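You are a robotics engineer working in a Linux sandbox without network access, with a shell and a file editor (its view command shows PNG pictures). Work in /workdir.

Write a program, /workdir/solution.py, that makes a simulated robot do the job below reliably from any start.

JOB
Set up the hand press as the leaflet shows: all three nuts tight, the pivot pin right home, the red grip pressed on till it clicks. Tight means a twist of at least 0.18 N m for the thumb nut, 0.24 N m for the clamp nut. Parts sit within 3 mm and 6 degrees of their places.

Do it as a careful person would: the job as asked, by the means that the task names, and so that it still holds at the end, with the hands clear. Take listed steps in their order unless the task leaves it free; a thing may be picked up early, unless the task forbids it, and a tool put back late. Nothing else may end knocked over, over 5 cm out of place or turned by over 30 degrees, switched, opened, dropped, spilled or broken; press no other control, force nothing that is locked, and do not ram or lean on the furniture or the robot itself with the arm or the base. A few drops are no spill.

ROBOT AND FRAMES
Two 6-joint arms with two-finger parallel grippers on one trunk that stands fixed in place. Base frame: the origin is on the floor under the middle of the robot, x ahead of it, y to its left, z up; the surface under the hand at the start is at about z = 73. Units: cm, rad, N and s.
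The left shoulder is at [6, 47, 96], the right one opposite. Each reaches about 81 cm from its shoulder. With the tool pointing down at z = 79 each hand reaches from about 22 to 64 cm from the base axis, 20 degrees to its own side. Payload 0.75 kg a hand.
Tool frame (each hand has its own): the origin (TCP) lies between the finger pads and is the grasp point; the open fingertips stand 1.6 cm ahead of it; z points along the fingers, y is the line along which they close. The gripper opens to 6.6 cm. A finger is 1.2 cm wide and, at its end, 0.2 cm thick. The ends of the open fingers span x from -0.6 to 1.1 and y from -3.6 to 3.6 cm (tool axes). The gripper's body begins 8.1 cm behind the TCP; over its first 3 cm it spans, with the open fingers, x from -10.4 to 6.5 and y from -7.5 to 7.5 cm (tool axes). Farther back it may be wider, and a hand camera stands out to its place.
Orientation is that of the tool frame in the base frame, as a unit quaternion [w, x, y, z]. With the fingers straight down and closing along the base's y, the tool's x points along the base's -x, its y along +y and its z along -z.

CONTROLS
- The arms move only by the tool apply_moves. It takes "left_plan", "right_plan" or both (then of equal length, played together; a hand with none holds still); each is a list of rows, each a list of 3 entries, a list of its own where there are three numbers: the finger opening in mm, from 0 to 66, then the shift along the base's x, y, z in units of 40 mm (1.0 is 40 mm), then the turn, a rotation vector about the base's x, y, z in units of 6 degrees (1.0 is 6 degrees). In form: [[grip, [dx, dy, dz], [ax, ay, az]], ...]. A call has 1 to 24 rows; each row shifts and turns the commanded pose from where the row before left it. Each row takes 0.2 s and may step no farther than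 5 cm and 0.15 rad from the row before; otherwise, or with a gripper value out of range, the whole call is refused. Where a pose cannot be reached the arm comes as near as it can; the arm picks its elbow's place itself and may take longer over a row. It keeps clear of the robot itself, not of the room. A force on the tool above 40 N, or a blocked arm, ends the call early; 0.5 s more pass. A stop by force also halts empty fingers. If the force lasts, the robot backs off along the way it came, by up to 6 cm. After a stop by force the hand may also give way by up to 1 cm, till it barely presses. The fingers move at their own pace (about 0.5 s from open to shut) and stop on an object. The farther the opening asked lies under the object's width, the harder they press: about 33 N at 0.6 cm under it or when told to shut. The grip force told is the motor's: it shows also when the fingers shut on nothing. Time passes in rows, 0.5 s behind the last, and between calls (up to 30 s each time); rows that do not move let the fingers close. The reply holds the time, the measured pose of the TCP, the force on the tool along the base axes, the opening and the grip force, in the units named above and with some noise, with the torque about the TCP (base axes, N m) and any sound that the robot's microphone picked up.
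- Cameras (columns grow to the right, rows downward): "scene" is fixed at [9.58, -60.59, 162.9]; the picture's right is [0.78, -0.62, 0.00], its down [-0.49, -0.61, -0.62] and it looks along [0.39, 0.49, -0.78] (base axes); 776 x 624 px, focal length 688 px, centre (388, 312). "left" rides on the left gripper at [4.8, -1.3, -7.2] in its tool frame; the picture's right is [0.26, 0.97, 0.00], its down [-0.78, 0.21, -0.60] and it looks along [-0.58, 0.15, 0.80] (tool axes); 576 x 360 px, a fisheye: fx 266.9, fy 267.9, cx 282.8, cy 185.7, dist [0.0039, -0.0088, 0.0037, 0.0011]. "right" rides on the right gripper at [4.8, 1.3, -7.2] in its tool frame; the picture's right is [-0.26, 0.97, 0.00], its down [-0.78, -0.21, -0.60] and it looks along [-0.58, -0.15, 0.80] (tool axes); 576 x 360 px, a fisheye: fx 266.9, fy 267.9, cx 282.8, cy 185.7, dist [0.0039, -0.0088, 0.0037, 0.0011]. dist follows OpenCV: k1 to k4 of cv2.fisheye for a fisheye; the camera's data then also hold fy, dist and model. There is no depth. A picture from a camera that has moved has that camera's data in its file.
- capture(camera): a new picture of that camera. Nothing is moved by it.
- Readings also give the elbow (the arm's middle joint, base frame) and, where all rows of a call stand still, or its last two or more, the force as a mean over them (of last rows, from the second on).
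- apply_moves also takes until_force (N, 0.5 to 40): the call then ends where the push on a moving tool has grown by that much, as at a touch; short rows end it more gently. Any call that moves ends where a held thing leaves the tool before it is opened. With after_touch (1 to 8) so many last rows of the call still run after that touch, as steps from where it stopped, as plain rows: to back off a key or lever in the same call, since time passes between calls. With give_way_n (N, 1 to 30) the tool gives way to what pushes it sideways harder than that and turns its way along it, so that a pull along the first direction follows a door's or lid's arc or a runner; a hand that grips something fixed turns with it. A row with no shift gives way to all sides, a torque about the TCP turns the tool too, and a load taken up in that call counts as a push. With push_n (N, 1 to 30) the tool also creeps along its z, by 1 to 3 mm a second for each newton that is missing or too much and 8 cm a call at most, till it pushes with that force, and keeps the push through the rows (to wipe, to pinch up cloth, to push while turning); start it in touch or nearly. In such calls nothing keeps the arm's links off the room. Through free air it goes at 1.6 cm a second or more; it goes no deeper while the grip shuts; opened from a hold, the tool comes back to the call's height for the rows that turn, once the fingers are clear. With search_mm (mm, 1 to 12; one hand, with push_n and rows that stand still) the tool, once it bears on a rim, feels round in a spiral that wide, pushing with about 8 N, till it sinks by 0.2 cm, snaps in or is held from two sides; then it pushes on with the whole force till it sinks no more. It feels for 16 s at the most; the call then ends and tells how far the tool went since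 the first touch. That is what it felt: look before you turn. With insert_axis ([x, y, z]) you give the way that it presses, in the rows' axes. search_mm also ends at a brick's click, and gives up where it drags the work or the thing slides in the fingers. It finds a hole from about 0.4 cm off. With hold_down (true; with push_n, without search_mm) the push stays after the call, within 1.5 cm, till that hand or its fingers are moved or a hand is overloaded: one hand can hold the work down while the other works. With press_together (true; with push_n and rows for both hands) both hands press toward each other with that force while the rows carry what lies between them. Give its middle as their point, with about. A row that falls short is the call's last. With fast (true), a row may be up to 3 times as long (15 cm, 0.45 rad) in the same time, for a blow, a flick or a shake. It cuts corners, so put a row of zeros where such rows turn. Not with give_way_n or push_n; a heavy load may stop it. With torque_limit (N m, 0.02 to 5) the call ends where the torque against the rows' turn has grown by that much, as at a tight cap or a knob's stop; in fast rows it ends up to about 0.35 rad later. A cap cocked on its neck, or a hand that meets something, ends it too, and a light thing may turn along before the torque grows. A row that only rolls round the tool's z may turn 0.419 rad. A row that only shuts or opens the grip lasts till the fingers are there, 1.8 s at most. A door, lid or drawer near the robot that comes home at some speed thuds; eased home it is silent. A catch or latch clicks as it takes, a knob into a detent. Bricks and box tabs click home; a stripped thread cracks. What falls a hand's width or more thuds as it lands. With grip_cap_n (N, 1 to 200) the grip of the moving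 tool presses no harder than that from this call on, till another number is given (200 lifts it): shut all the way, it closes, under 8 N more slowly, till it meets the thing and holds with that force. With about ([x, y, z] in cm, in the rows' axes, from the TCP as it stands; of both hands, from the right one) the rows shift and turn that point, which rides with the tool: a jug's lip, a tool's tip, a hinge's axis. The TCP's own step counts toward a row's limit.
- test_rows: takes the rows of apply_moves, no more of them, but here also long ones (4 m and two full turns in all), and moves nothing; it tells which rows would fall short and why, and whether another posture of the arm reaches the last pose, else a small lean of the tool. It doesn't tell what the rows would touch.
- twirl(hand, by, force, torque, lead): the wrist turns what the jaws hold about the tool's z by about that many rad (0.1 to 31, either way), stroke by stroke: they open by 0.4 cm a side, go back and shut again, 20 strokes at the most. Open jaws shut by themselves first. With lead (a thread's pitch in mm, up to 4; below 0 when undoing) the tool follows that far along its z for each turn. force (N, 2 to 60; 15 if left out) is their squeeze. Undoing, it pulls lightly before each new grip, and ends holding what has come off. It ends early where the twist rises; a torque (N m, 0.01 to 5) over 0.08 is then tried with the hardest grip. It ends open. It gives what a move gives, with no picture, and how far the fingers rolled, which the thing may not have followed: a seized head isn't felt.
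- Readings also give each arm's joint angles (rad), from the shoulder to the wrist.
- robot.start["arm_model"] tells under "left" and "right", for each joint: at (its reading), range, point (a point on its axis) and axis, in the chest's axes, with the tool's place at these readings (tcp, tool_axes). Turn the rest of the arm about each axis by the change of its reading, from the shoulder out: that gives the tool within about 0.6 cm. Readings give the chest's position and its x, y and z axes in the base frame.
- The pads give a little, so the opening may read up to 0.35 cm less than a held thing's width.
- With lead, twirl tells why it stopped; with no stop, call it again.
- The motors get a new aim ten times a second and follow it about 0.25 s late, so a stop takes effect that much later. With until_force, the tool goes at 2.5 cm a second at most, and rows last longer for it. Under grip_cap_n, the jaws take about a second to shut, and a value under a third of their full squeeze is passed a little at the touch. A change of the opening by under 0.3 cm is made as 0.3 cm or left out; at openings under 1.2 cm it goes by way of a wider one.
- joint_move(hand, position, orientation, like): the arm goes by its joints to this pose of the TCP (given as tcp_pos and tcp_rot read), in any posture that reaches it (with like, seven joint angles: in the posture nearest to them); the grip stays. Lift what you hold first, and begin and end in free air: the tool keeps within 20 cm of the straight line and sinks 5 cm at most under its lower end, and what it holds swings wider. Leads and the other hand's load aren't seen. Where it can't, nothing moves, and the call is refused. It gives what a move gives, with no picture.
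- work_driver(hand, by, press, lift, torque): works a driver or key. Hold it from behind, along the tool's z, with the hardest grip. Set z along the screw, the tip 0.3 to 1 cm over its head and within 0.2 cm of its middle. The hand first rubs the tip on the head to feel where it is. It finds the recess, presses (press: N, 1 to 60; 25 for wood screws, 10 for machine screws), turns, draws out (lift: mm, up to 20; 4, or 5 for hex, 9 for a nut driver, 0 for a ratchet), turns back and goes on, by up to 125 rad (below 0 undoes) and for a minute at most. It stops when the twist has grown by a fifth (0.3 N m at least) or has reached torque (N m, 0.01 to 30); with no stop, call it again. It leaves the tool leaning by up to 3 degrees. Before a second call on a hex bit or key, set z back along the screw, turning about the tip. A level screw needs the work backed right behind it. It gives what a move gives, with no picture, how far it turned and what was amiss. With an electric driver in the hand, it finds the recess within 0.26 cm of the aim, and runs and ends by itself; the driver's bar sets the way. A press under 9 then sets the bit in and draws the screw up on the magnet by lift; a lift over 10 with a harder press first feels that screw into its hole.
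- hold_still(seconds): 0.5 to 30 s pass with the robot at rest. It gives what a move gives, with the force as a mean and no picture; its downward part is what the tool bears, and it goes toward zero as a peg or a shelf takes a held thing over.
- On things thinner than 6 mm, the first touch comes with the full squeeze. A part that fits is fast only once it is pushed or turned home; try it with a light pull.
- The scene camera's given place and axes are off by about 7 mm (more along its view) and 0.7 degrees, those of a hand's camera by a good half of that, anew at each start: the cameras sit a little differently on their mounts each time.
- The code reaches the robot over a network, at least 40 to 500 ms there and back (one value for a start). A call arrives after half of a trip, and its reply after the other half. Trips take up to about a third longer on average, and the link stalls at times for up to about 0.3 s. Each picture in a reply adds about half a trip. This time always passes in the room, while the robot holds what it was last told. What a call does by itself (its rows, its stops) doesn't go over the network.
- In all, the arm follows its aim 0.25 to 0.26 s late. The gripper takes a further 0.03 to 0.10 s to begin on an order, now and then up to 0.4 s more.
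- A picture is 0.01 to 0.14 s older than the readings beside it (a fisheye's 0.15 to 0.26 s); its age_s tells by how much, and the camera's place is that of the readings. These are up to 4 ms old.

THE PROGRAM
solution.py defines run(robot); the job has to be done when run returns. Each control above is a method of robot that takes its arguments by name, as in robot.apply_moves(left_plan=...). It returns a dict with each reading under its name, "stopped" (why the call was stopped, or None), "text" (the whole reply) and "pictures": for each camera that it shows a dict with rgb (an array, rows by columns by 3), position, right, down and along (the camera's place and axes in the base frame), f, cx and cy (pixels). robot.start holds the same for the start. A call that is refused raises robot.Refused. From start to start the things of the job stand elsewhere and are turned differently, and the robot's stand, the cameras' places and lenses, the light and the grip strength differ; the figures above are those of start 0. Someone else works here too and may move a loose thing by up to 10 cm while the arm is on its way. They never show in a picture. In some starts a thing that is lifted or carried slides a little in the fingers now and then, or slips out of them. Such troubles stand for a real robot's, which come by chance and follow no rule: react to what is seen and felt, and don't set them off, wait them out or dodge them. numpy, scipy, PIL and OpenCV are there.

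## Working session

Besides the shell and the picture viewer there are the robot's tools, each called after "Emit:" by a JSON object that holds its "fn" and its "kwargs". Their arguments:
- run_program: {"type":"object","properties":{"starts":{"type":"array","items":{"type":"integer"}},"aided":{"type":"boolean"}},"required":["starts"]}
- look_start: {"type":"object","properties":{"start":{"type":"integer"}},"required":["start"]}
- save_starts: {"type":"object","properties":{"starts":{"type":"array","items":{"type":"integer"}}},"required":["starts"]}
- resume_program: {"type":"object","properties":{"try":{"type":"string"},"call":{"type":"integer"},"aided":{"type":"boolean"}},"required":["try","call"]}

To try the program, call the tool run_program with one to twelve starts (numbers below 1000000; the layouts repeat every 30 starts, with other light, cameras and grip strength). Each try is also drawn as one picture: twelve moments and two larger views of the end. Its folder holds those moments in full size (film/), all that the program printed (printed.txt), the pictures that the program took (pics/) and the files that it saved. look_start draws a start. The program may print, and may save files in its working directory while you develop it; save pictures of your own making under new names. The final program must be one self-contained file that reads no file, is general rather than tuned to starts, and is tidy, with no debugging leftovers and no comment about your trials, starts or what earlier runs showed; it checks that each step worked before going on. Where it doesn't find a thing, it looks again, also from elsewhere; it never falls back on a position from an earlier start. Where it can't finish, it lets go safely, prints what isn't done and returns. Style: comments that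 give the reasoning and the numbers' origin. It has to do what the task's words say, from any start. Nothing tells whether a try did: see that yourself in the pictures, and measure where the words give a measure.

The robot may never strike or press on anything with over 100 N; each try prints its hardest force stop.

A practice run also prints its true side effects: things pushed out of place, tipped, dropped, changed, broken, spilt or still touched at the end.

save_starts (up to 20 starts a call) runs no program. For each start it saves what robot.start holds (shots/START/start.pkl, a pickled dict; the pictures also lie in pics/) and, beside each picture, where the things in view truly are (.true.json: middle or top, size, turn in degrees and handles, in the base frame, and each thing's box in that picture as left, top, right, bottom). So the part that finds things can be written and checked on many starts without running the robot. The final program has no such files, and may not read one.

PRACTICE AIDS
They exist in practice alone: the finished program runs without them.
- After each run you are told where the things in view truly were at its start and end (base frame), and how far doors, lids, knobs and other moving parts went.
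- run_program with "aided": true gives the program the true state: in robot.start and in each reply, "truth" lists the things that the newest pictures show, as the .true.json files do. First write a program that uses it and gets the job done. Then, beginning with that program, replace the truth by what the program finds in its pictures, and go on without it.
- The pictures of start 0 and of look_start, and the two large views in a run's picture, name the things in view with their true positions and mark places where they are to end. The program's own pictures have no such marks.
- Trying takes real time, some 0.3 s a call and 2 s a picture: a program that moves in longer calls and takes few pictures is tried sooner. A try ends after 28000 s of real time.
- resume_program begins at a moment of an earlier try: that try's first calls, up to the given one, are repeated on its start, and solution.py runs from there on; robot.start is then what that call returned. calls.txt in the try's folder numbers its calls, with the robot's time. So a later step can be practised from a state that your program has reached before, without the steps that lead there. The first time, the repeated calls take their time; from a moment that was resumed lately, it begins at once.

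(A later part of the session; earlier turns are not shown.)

View /workdir/tmp/m0.jpg

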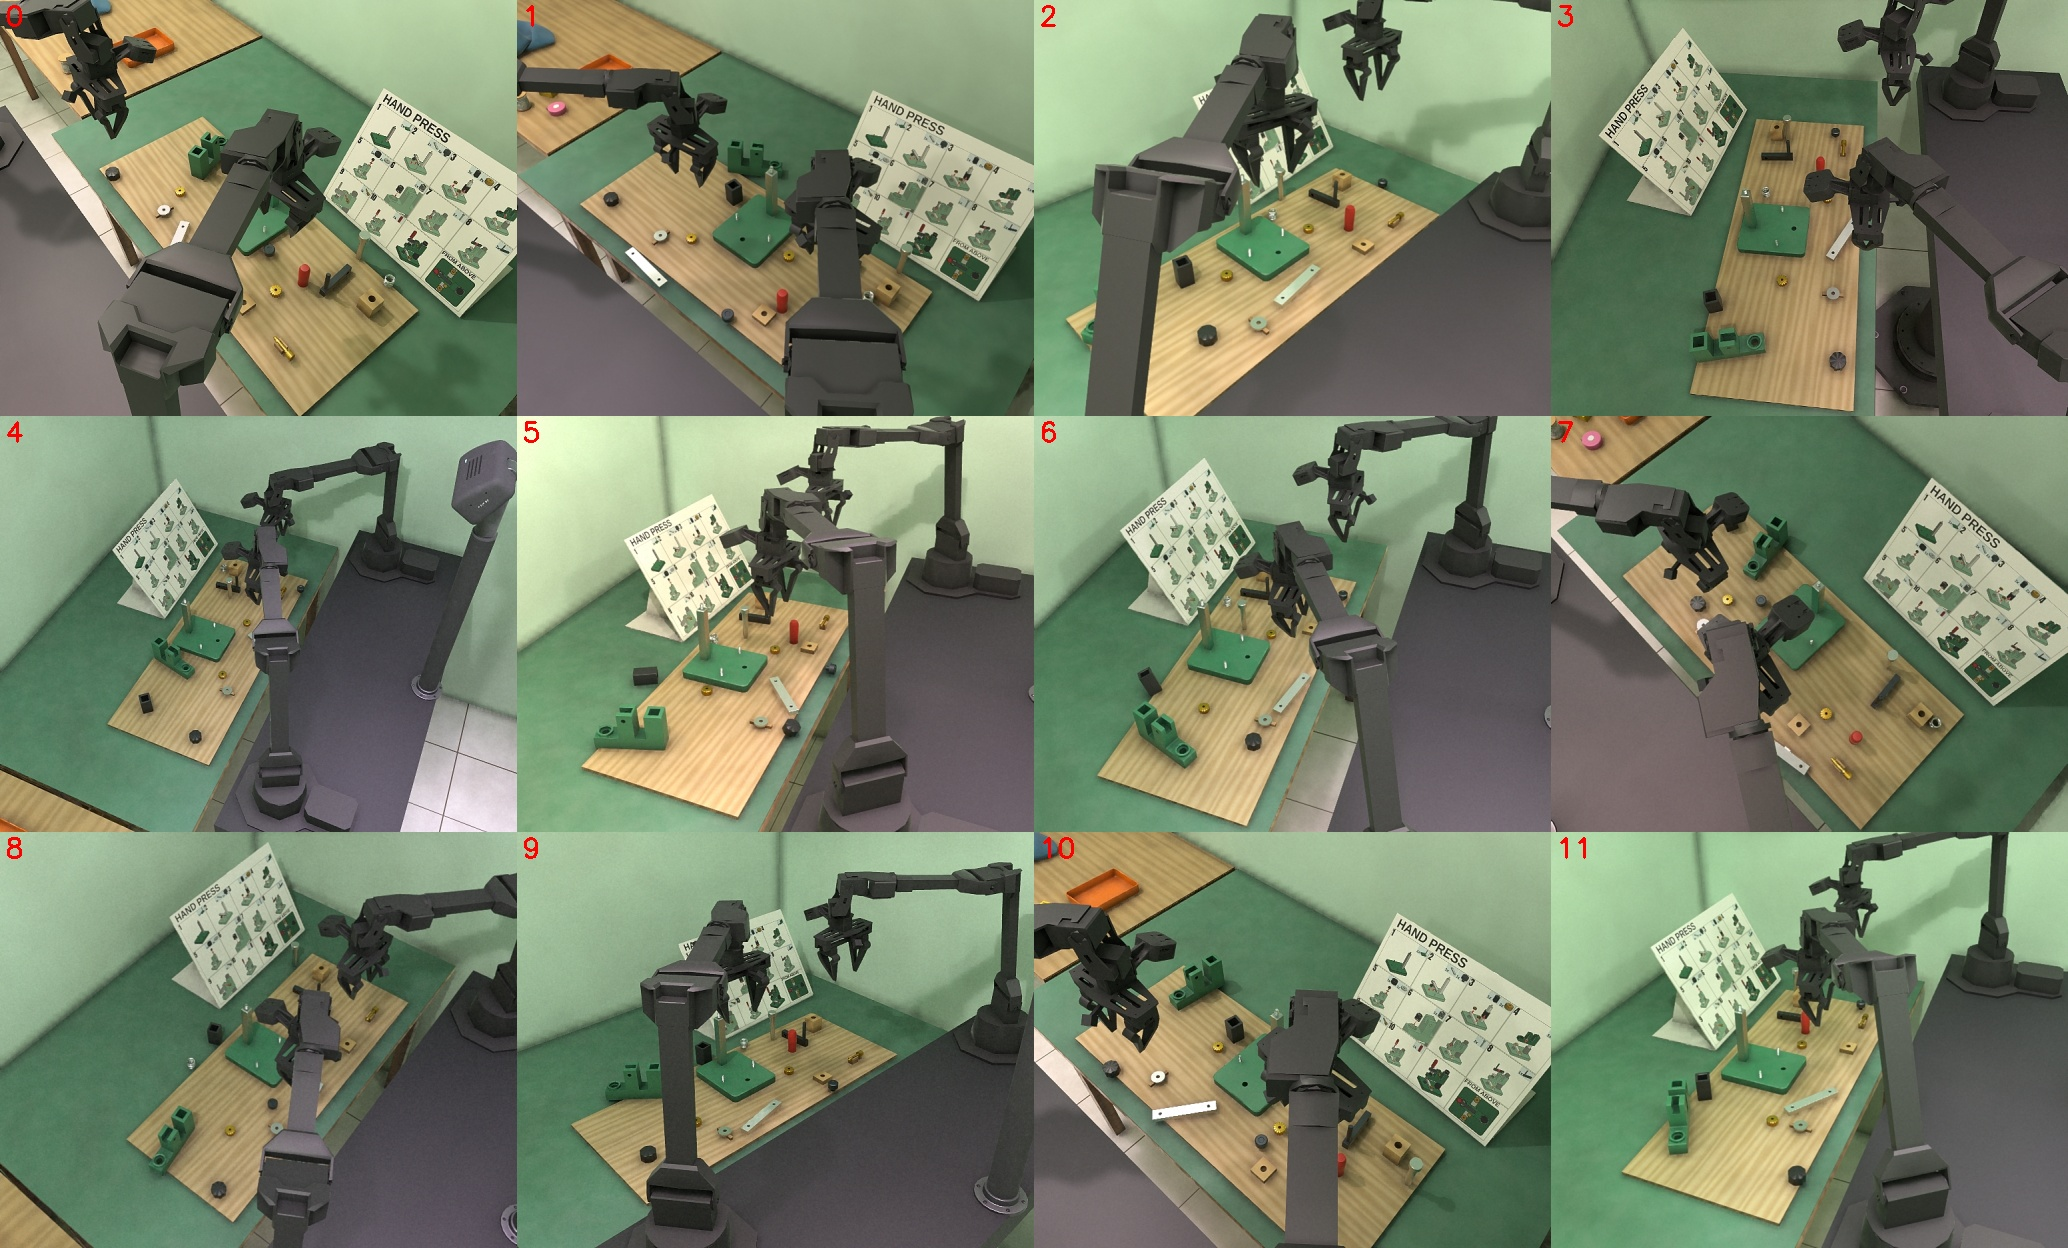

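View /workdir/tmp/m1.jpg

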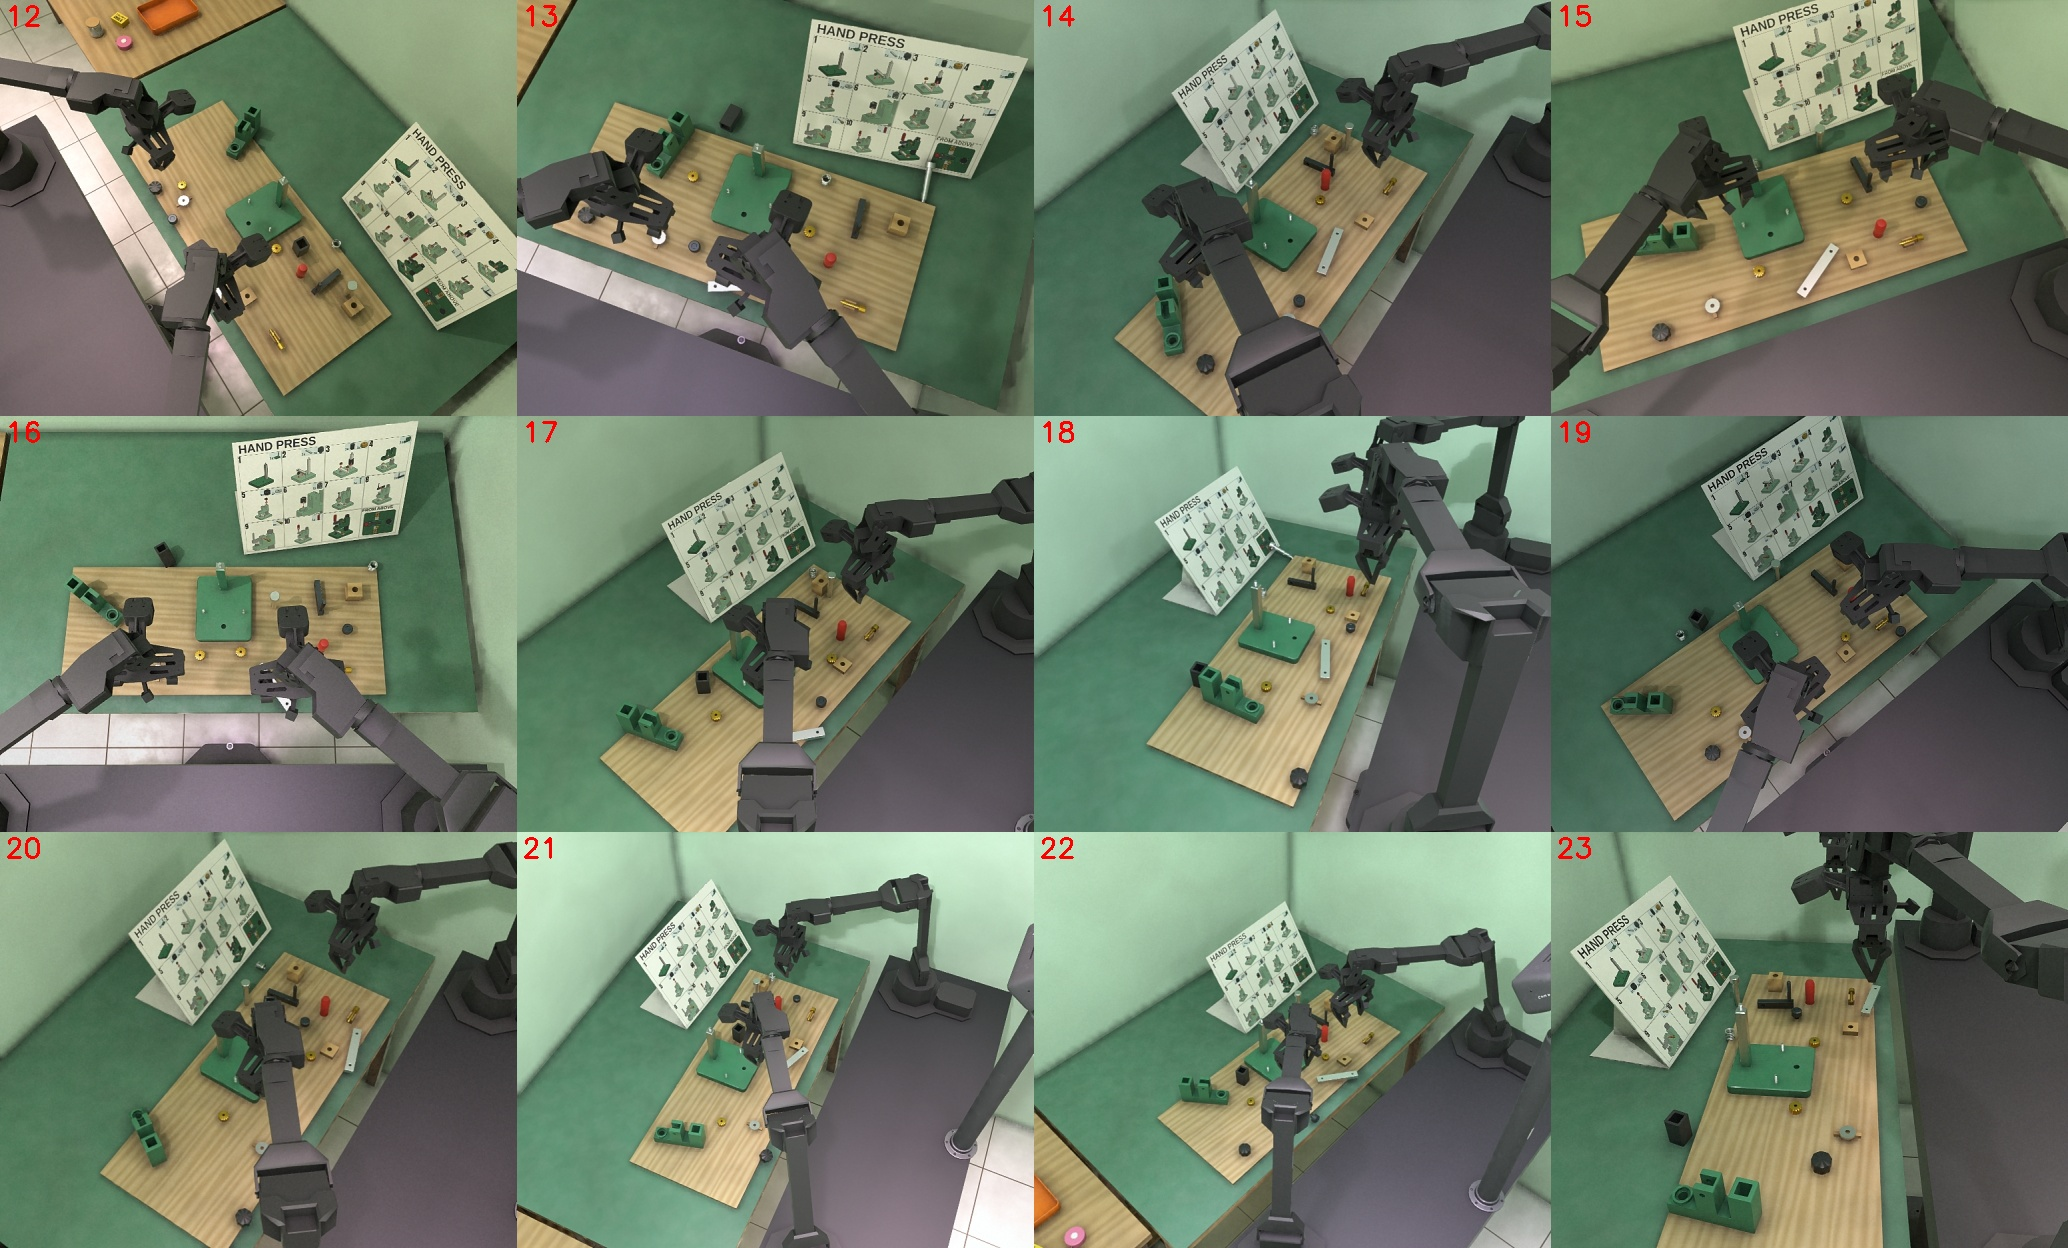

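```bash
cd /workdir && python3 - <<'E'
import json,glob,collections
R=collections.defaultdict(list)
for s in range(30):
    T={}
    for c in ['scene','left','right']:
        for t in json.load(open(f'/workdir/shots/{s}/pics/000_{c}.true.json'))['things']:
            T[(t['name'],tuple(t['centre']))]=t
    b=[t for k,t in T.items() if k[0]=='press base'][0]['centre']
    for k,t in T.items():
        R[k[0]].append((s,round(t['centre'][0]-b[0],1),round(t['centre'][1]-b[1],1),t['foot_top_z'],t['tilt'],t['yaw'],t['size'],t['centre'],[x for x in t if x not in('name','centre','size','yaw','tilt','foot_top_z','box')]))
for n,L in R.items():
    print(n,set(tuple(l[6]) for l in L),len(L),'dx',min(l[1] for l in L),max(l[1] for l in L),'dy',min(l[2] for l in L),max(l[2] for l in L),'x',min(l[7][0] for l in L),max(l[7][0] for l in L),'y',min(l[7][1] for l in L),max(l[7][1] for l in L))
    c=collections.Counter((tuple(l[3]),l[4]) for l in L)
    top=c.most_common(1)[0][0]
    print('   usual',top,' others:',[(l[0],l[1],l[2],l[3],l[4]) for l in L if (tuple(l[3]),l[4])!=top])
E
```

```text
lower die {(2.6, 2.6, 2.5)} 30 dx -23.8 -2.4 dy -41.4 12.5 x 26.8 49.8 y -48.9 15.0
   usual ((73.9, 76.4), 0)  others: [(2, -3.5, -41.4, [73.0, 75.5], 0), (5, -23.7, -9.2, [72.5, 76.1], 90), (22, -23.8, 8.1, [72.7, 75.8], 90), (25, -22.4, -27.7, [73.0, 75.5], 0)]
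guide fence {(13.2, 2.2, 1.2)} 30 dx -23.6 -2.6 dy -28.5 12.5 x 23.1 47.9 y -31.0 15.0
   usual ((73.9, 75.1), 0)  others: [(1, -23.6, 12.5, [73.0, 74.2], 0), (7, -22.4, -17.6, [73.0, 75.6], 19)]
square spacer {(3.2, 3.2, 5.5)} 30 dx 0.5 17.6 dy -18.3 32.0 x 49.3 69.7 y -20.8 33.1
   usual ((73.9, 79.4), 0)  others: [(5, 16.1, 10.4, [73.0, 76.2], 90), (6, 13.2, 15.4, [73.0, 79.7], 20), (8, 14.4, 3.4, [73.0, 78.5], 0), (13, 16.7, 11.5, [73.0, 76.2], 90), (16, 14.2, 15.5, [73.0, 79.3], 20), (19, 14.8, 8.5, [73.0, 78.5], 0), (23, 14.5, 18.3, [73.0, 78.5], 0), (24, 17.6, 9.2, [73.0, 76.2], 90), (25, 14.8, 18.6, [73.0, 78.5], 0), (28, 17.2, 12.6, [73.0, 76.2], 90)]
press head {(3.6, 14.3, 8.6)} 30 dx -0.3 15.8 dy 13.3 34.9 x 46.0 66.3 y 15.6 34.3
   usual ((73.9, 82.5), 0)  others: [(1, 15.8, 14.2, [73.0, 82.6], 6)]
thick washer {(3.0, 3.0, 0.4)} 30 dx -16.0 -16.0 dy 16.0 16.0 x 29.5 39.5 y 8.5 18.5
   usual ((74.7, 75.1), 0)  others: []
return spring {(2.2, 2.1, 2.2)} 27 dx 0.6 14.8 dy -39.0 14.4 x 50.9 67.0 y -46.3 16.9
   usual ((73.9, 76.1), 0)  others: [(8, 13.9, 13.9, [73.0, 75.2], 0), (11, 14.7, -16.7, [72.6, 75.5], 90), (15, 13.7, -1.5, [72.6, 75.5], 90), (19, 14.8, 14.4, [73.0, 75.2], 0), (20, 14.5, -31.4, [72.6, 75.5], 90), (28, 13.3, -27.7, [73.0, 75.2], 0)]
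press ram {(2.4, 2.4, 9.2)} 30 dx 0.3 16.2 dy -38.5 -10.9 x 50.8 67.0 y -44.2 -12.7
   usual ((73.9, 83.1), 0)  others: [(8, 13.5, -32.8, [73.0, 82.2], 0), (13, 16.2, -36.4, [71.9, 77.9], 71), (15, 13.5, -17.7, [73.0, 82.2], 0), (18, 16.2, -38.5, [71.9, 78.4], 68), (19, 12.5, -15.6, [73.0, 82.2], 0), (23, 12.6, -24.3, [73.0, 82.2], 0)]
press lever {(1.4, 9.0, 7.5)} 30 dx 2.8 2.8 dy -24.3 -24.3 x 48.3 58.3 y -31.8 -21.8
   usual ((73.9, 81.4), 0)  others: []
pivot pin {(1.6, 1.6, 5.5)} 30 dx -16.0 -16.0 dy -28.7 -28.6 x 29.5 39.5 y -36.1 -26.1
   usual ((74.7, 76.3), 90)  others: []
thumb nut {(2.5, 2.4, 1.3)} 60 dx -13.9 0.0 dy -22.7 23.2 x 33.6 54.0 y -25.5 23.0
   usual ((73.9, 75.2), 0)  others: []
clamp nut {(3.5, 3.5, 2.0)} 30 dx -22.9 -8.0 dy 15.1 36.5 x 27.5 42.5 y 14.1 37.4
   usual ((73.9, 75.9), 0)  others: [(5, -22.6, 15.1, [72.7, 76.6], 24), (21, -22.9, 23.2, [72.9, 76.1], 21)]
lever grip {(2.4, 2.4, 6.4)} 30 dx -12.2 -0.3 dy -27.6 -17.7 x 33.8 54.3 y -30.2 -15.2
   usual ((73.9, 80.3), 0)  others: []
press base {(14.0, 17.0, 17.2)} 30 dx 0.0 0.0 dy 0.0 0.0 x 45.5 55.5 y -7.5 2.5
   usual ((73.9, 91.1), 0)  others: []
press work board {(80.0, 33.5, 4.9)} 30 dx -5.0 -5.0 dy 0.0 0.0 x 40.5 50.5 y -7.5 2.5
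   usual ((73.0, 77.9), 0)  others: []
leaflet {(42.0, 19.3, 26.5)} 7 dx 23.9 29.2 dy -29.4 -25.1 x 73.5 79.7 y -34.7 -22.6
   usual ((73.0, 99.5), 0)  others: []
```

```bash
cd /workdir && python3 - <<'E'
import json,numpy as np
c=json.load(open('start0/pics/000_scene.json'))
P=np.array(c['position'])
def ray(u,v): return np.array(c['along'])+np.array(c['right'])*(u-c['cx'])/c['f']+np.array(c['down'])*(v-c['cy'])/c['f']
for (u,v,z) in [(576,133,99.5),(486,291,73.1),(690,475,73.1)]:
    r=ray(u,v); print(P+r*(z-P[2])/r[2])
E
cat > solution.py <<'E'
import numpy as np, os, sys
from scipy.spatial.transform import Rotation as Ro
def q2R(q): return Ro.from_quat([q[1],q[2],q[3],q[0]]).as_matrix()
def run(robot):
    print(os.getcwd(), os.listdir('.'), sys.version)
    print([a for a in dir(robot) if not a.startswith('_')])
    st=robot.start
    def go(h,p,R,grip=66):
        nonlocal st
        p0=np.array(st[h+'_tcp_pos']);R0=q2R(st[h+'_tcp_rot'])
        d=np.array(p)-p0; w=Ro.from_matrix(R@R0.T).as_rotvec()
        n=int(max(np.linalg.norm(d)/3,np.linalg.norm(w)/0.12))+1
        rows=[[grip,list(d/n/4),list(np.degrees(w)/n/6)]]*n
        st=robot.apply_moves(**{h+'_plan':rows})
        print('aim',np.round(p,2),'got',st[h+'_tcp_pos'],np.degrees(Ro.from_matrix(R@q2R(st[h+'_tcp_rot']).T).as_rotvec()).round(2),st['stopped'],list(st['pictures']))
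    BL=np.array([68.6,-11.9,73.1]);BR=np.array([67.9,-53.9,73.1]);TL=np.array([86.5,-12.2,99.5])
    u=BR-BL;v=TL-BL
    n=np.cross(u,v);n/=np.linalg.norm(n)
    if n[0]>0:n=-n
    Rc=np.array([[-0.26,0.97,0],[-0.78,-0.21,-0.6],[-0.58,-0.15,0.8]]).T
    U,_,V=np.linalg.svd(Rc);Rc=U@V
    W=np.array([-u/np.linalg.norm(u),v/np.linalg.norm(v),-n]).T
    U,_,V=np.linalg.svd(W);W=U@V
    R=W@Rc.T
    for j,b in enumerate([0.72,0.44,0.18]):
        for a in ([0.14,0.38,0.62,0.86] if j%2==0 else [0.86,0.62,0.38,0.14]):
            c=BL+a*u+(b+0.06)*v+n*12.5
            p=c-R@np.array([4.8,1.3,-7.2])
            if j==0 and a==0.14: go('right',p+n*6,R)
            go('right',p,R)
            r=robot.capture(camera='right')
    print(st['text']); print(r['text']); print(r.keys())
E
```

```text
[ 84.29645497 -12.00085068  99.5       ]
[ 70.31815202 -11.55784856  73.1       ]
[ 69.15570316 -54.01309237  73.1       ]
```

```bash
cd /workdir && sed -i 's/BL=np.array(\[68.6,-11.9,73.1\]);BR=np.array(\[67.9,-53.9,73.1\]);TL=np.array(\[86.5,-12.2,99.5\])/BL=np.array([70.0,-11.9,73.1]);BR=np.array([69.2,-53.9,73.1]);TL=np.array([84.0,-12.2,99.5])/' solution.py && grep BL= solution.py
```

```text
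    BL=np.array([70.0,-11.9,73.1]);BR=np.array([69.2,-53.9,73.1]);TL=np.array([84.0,-12.2,99.5])
```

Emit:
{"fn": "run_program", "kwargs": {"starts": [0], "aided": true}}

```text
start 0: the program ran to its end; ended at 24 s after 25 calls; force stops 0; side effects: none; picture: runs/003_start0/film.png
truly, at the start (base frame, cm): lower die middle [46.7, -17.2, 75.1], turned 100.0 degrees; guide fence middle [31.4, -1.8, 74.5], turned 38.0 degrees; square spacer middle [54.0, 5.8, 76.6], turned -37.0 degrees; press head middle [53.7, 15.6, 78.2], turned 112.0 degrees; thick washer middle [34.5, 8.5, 74.9], turned -90.0 degrees; return spring middle [62.1, -39.2, 75.0], turned 162.0 degrees; press ram middle [61.8, -30.6, 78.5], turned -141.0 degrees; press lever middle [53.3, -31.8, 77.6], turned -85.0 degrees; pivot pin middle [34.5, -36.1, 75.5], turned -44.0 degrees; thumb nut middle [40.9, 11.2, 74.5], turned 126.0 degrees; thumb nut middle [41.6, -25.5, 74.5], turned 13.0 degrees; clamp nut middle [30.5, 27.4, 74.9], turned -167.0 degrees; lever grip middle [47.8, -27.4, 77.1], turned 4.0 degrees; press base middle [50.5, -7.5, 82.5], turned -90.0 degrees; press work board middle [45.5, -7.5, 75.4], turned -90.0 degrees; leaflet middle [77.8, -33.0, 86.3], turned -91.0 degrees
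truly, at the end (base frame, cm): lower die middle [46.7, -17.2, 75.1], turned 100.0 degrees; guide fence middle [31.4, -1.8, 74.5], turned 38.0 degrees; square spacer middle [54.0, 5.8, 76.6], turned -37.0 degrees; press head middle [53.7, 15.6, 78.2], turned 112.0 degrees; thick washer middle [34.5, 8.5, 74.9], turned -90.0 degrees; return spring middle [62.1, -39.2, 75.0], turned 162.0 degrees; press ram middle [61.8, -30.6, 78.5], turned -141.0 degrees; press lever middle [53.3, -31.8, 77.6], turned -85.0 degrees; pivot pin middle [34.5, -36.1, 75.5], turned -44.0 degrees; thumb nut middle [40.9, 11.2, 74.5], turned 126.0 degrees; thumb nut middle [41.6, -25.5, 74.5], turned 13.0 degrees; clamp nut middle [30.5, 27.4, 74.9], turned -167.0 degrees; lever grip middle [47.8, -27.4, 77.1], turned 4.0 degrees; leaflet middle [77.8, -33.0, 86.3], turned -91.0 degrees; press work board middle [45.5, -7.5, 75.4], turned -90.0 degrees; press base middle [50.5, -7.5, 82.5], turned -90.0 degrees
/workdir/runs/003_start0 ['.link', 'solution.py', 'printed.txt', 'pics'] 3.13.15 (main, Aug  5 2026, 12:25:43) [GCC 15.3.0]
['Refused', 'start']
aim [ 72.04 -17.88  97.98] got [61.25, -20.48, 99.15] [-1.62 -8.62  4.27] None []
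aim [ 77.34 -17.98  95.17] got [61.29, -20.54, 99.02] [-1.5  -8.72  4.29] None []
aim [ 77.15 -28.06  95.17] got [61.52, -20.79, 98.89] [-1.51 -8.6   4.29] None []
aim [ 76.96 -38.14  95.17] got [63.45, -23.13, 97.27] [-0.85 -8.31  3.84] None []
aim [ 76.77 -48.22  95.17] got [69.25, -34.85, 96.81] [-0.71 -4.15  1.99] None []
aim [ 72.85 -48.14  87.78] got [72.99, -48.18, 88.59] [-0.44  0.65 -0.23] None []
aim [ 73.04 -38.06  87.78] got [72.76, -38.37, 87.36] [-0.29  0.08 -0.06] None []
aim [ 73.23 -27.98  87.78] got [72.89, -33.99, 87.67] [-0.2   0.43 -0.15] None []
aim [ 73.42 -17.9   87.78] got [72.83, -33.71, 87.64] [-0.1   0.33 -0.02] None []
aim [ 69.78 -17.82  80.91] got [71.56, -28.25, 84.99] [ 0.08 -0.23  0.04] None []
aim [ 69.59 -27.9   80.91] got [68.89, -28.28, 78.24] [ 0.75 -2.28  0.26] None []
aim [ 69.4  -37.98  80.91] got [69.76, -37.45, 81.33] [-0.34  0.17 -0.42] None []
aim [ 69.21 -48.06  80.91] got [68.97, -48.04, 81.09] [-0.69  0.38 -0.03] None []
time_s: 23.3
left_tcp_pos: [28.04, 7.44, 106.76]
left_tcp_rot: [-0.004, 0.0, 1.0, 0.007]
left_wrist_force: [-0.7, 1.1, -0.1]
left_ft_torque: [-0.07, -0.02, 0.0]
left_gripper_width: 6.6
left_grasp_force: 0.0
left_joint angles: [1.061, 0.353, 0.0, 1.063, 0.002, 1.742, 1.061]
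left_elbow: [13.82, 33.09, 122.1]
right_tcp_pos: [68.97, -48.04, 81.09]
right_tcp_rot: [0.221, -0.116, 0.968, -0.026]
right_wrist_force: [15.7, -0.1, -4.1]
right_ft_torque: [0.05, 0.19, 0.01]
right_gripper_width: 6.6
right_grasp_force: 0.1
right_joint angles: [-0.019, 0.866, 0.0, 1.108, 0.012, 0.717, -0.265]
right_elbow: [32.7, -47.49, 110.89]
right joints allow a turn about the tool's z of: [3.316, -2.793]
chest position: [-0.01, 0.01, 96.01]
chest axes: [[1.0, 0.0, 0.0], [0.0, 1.0, 0.0], [0.0, 0.0, 1.0]]
taken
dict_keys(['stopped', 'text', 'taken', 'truth', 'pictures'])
```

```bash
cd /workdir/runs/003_start0 && ls . pics film && cat calls.txt | head -8 && python3 -c "
import cv2,glob,numpy as np
f=sorted(glob.glob('pics/*right.png'))[-12:]
ims=[cv2.imread(x)[::-1,::-1] for x in f]
cv2.imwrite('/workdir/tmp/a.png',np.vstack([np.hstack(ims[i:i+3]) for i in range(0,12,3)]))
"
```

```text
.:
calls.txt
film
film.png
pics
printed.txt
solution.py

film:
00_0s.png
01_0s.png
02_5s.png
03_5s.png
04_11s.png
05_11s.png
06_16s.png
07_16s.png
08_21s.png
09_21s.png
10_24s.png
11_24s.png

pics:
000_left.json
000_left.png
000_right.json
000_right.png
000_scene.json
000_scene.png
003_right.json
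003_right.png
005_right.json
005_right.png
008_right.json
008_right.png
010_right.json
010_right.png
013_right.json
013_right.png
015_right.json
015_right.png
017_right.json
017_right.png
019_right.json
019_right.png
022_right.json
022_right.png
024_right.json
024_right.png
027_right.json
027_right.png
029_right.json
029_right.png
1 2.4 s apply_moves
2 3.4 s apply_moves
3 3.6 s capture
4 4.9 s apply_moves
5 5.2 s capture
6 6.4 s apply_moves
7 6.7 s capture
8 8.7 s apply_moves
```

View /workdir/tmp/a.png

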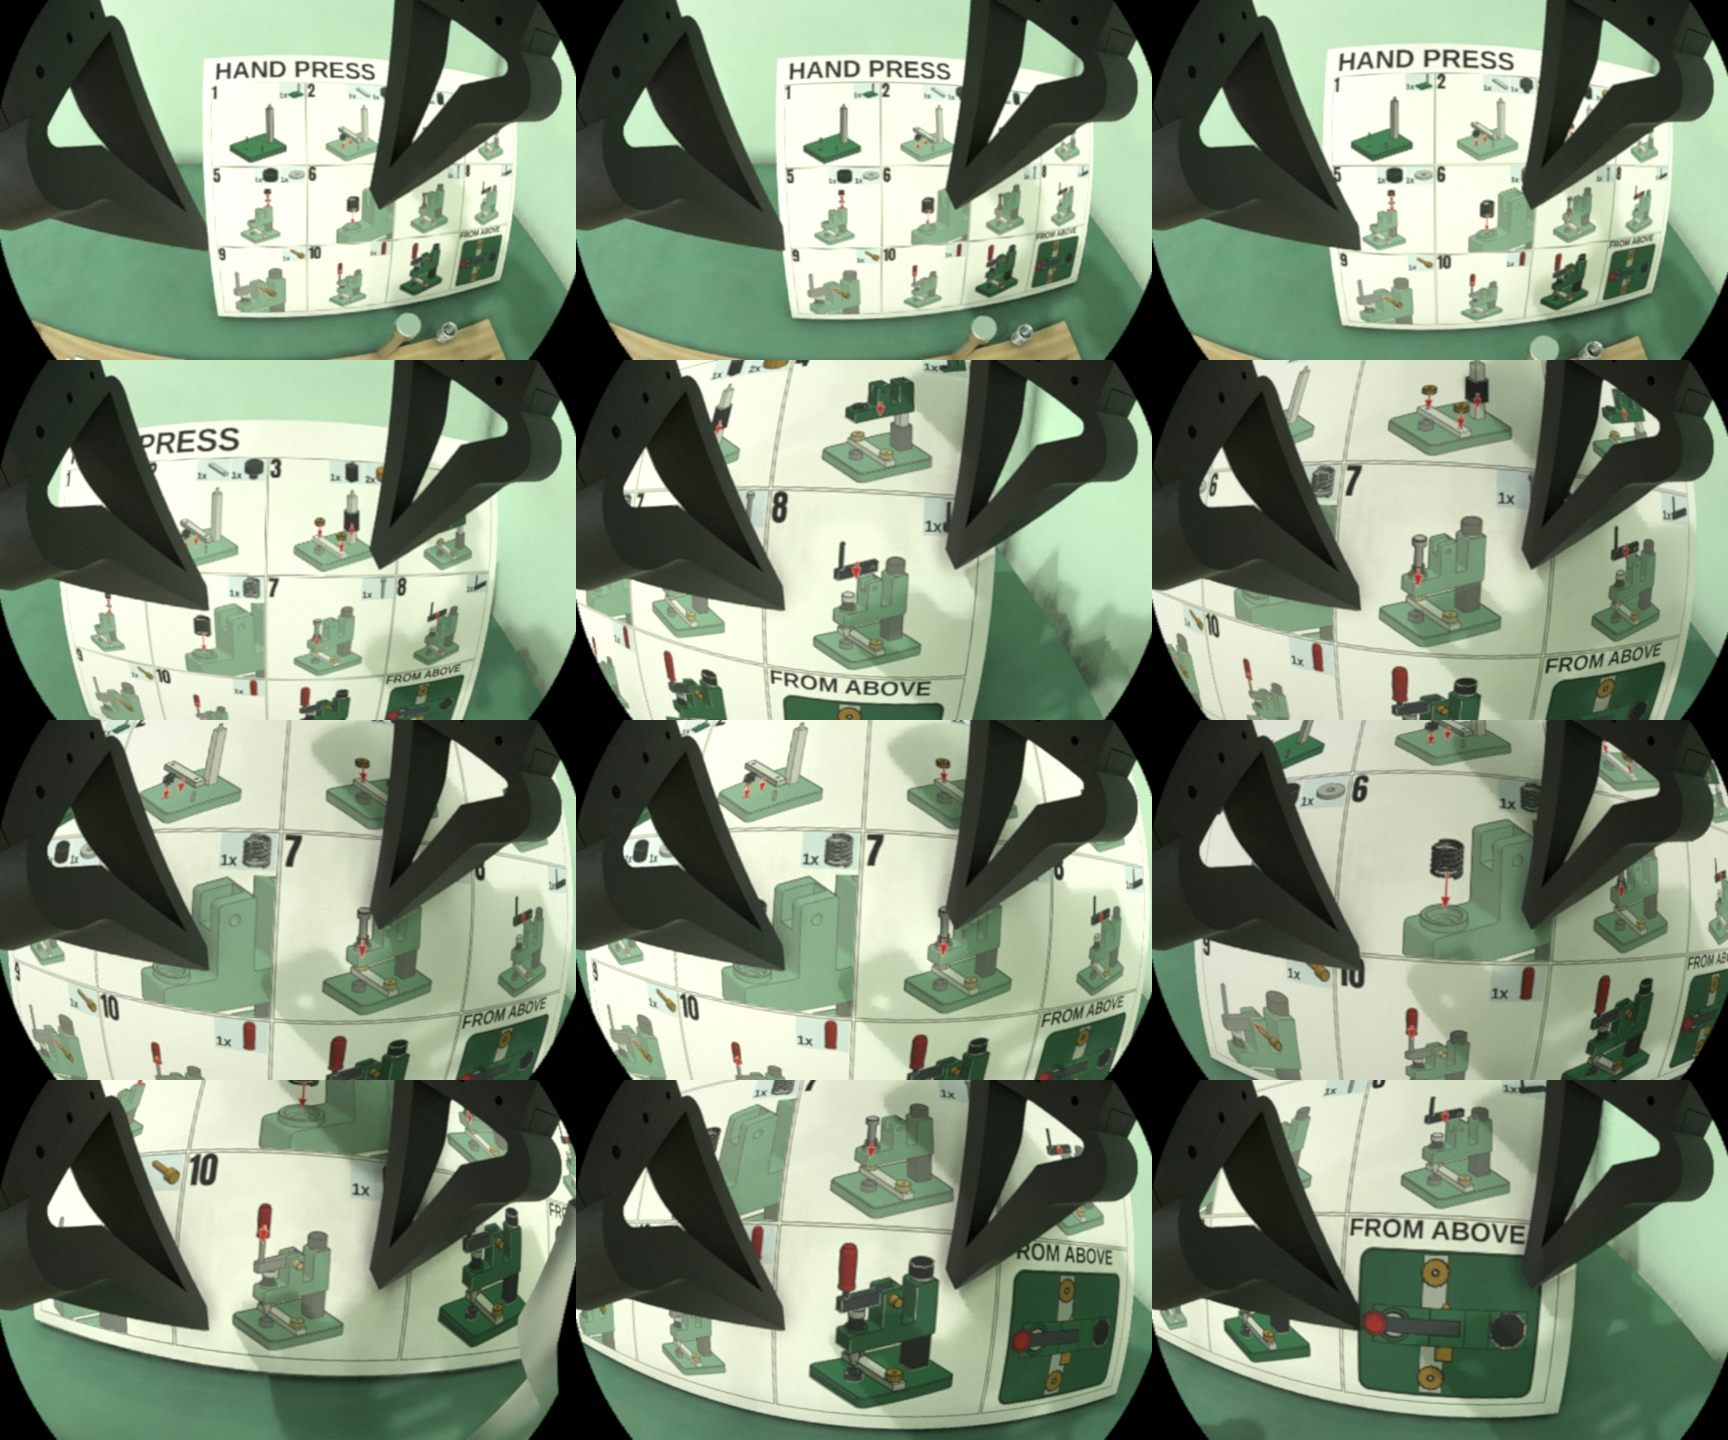

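```bash
cd /workdir/runs/003_start0 && python3 -c "
import cv2,glob,numpy as np
a=cv2.imread('/workdir/tmp/a.png')
C=[(790,1225,190),(1345,1225,200),(1370,800,170),(780,520,160),(800,360,140),(125,720,120),(1380,360,140),(1205,975,110),(1350,500,160)]
ims=[cv2.resize(a[y:y+s,x:x+s],(500,500),interpolation=cv2.INTER_CUBIC) for x,y,s in C]
cv2.imwrite('/workdir/tmp/b.jpg',np.vstack([np.hstack(ims[i:i+3]) for i in range(0,9,3)]))
"
```

```text
(no output)
```

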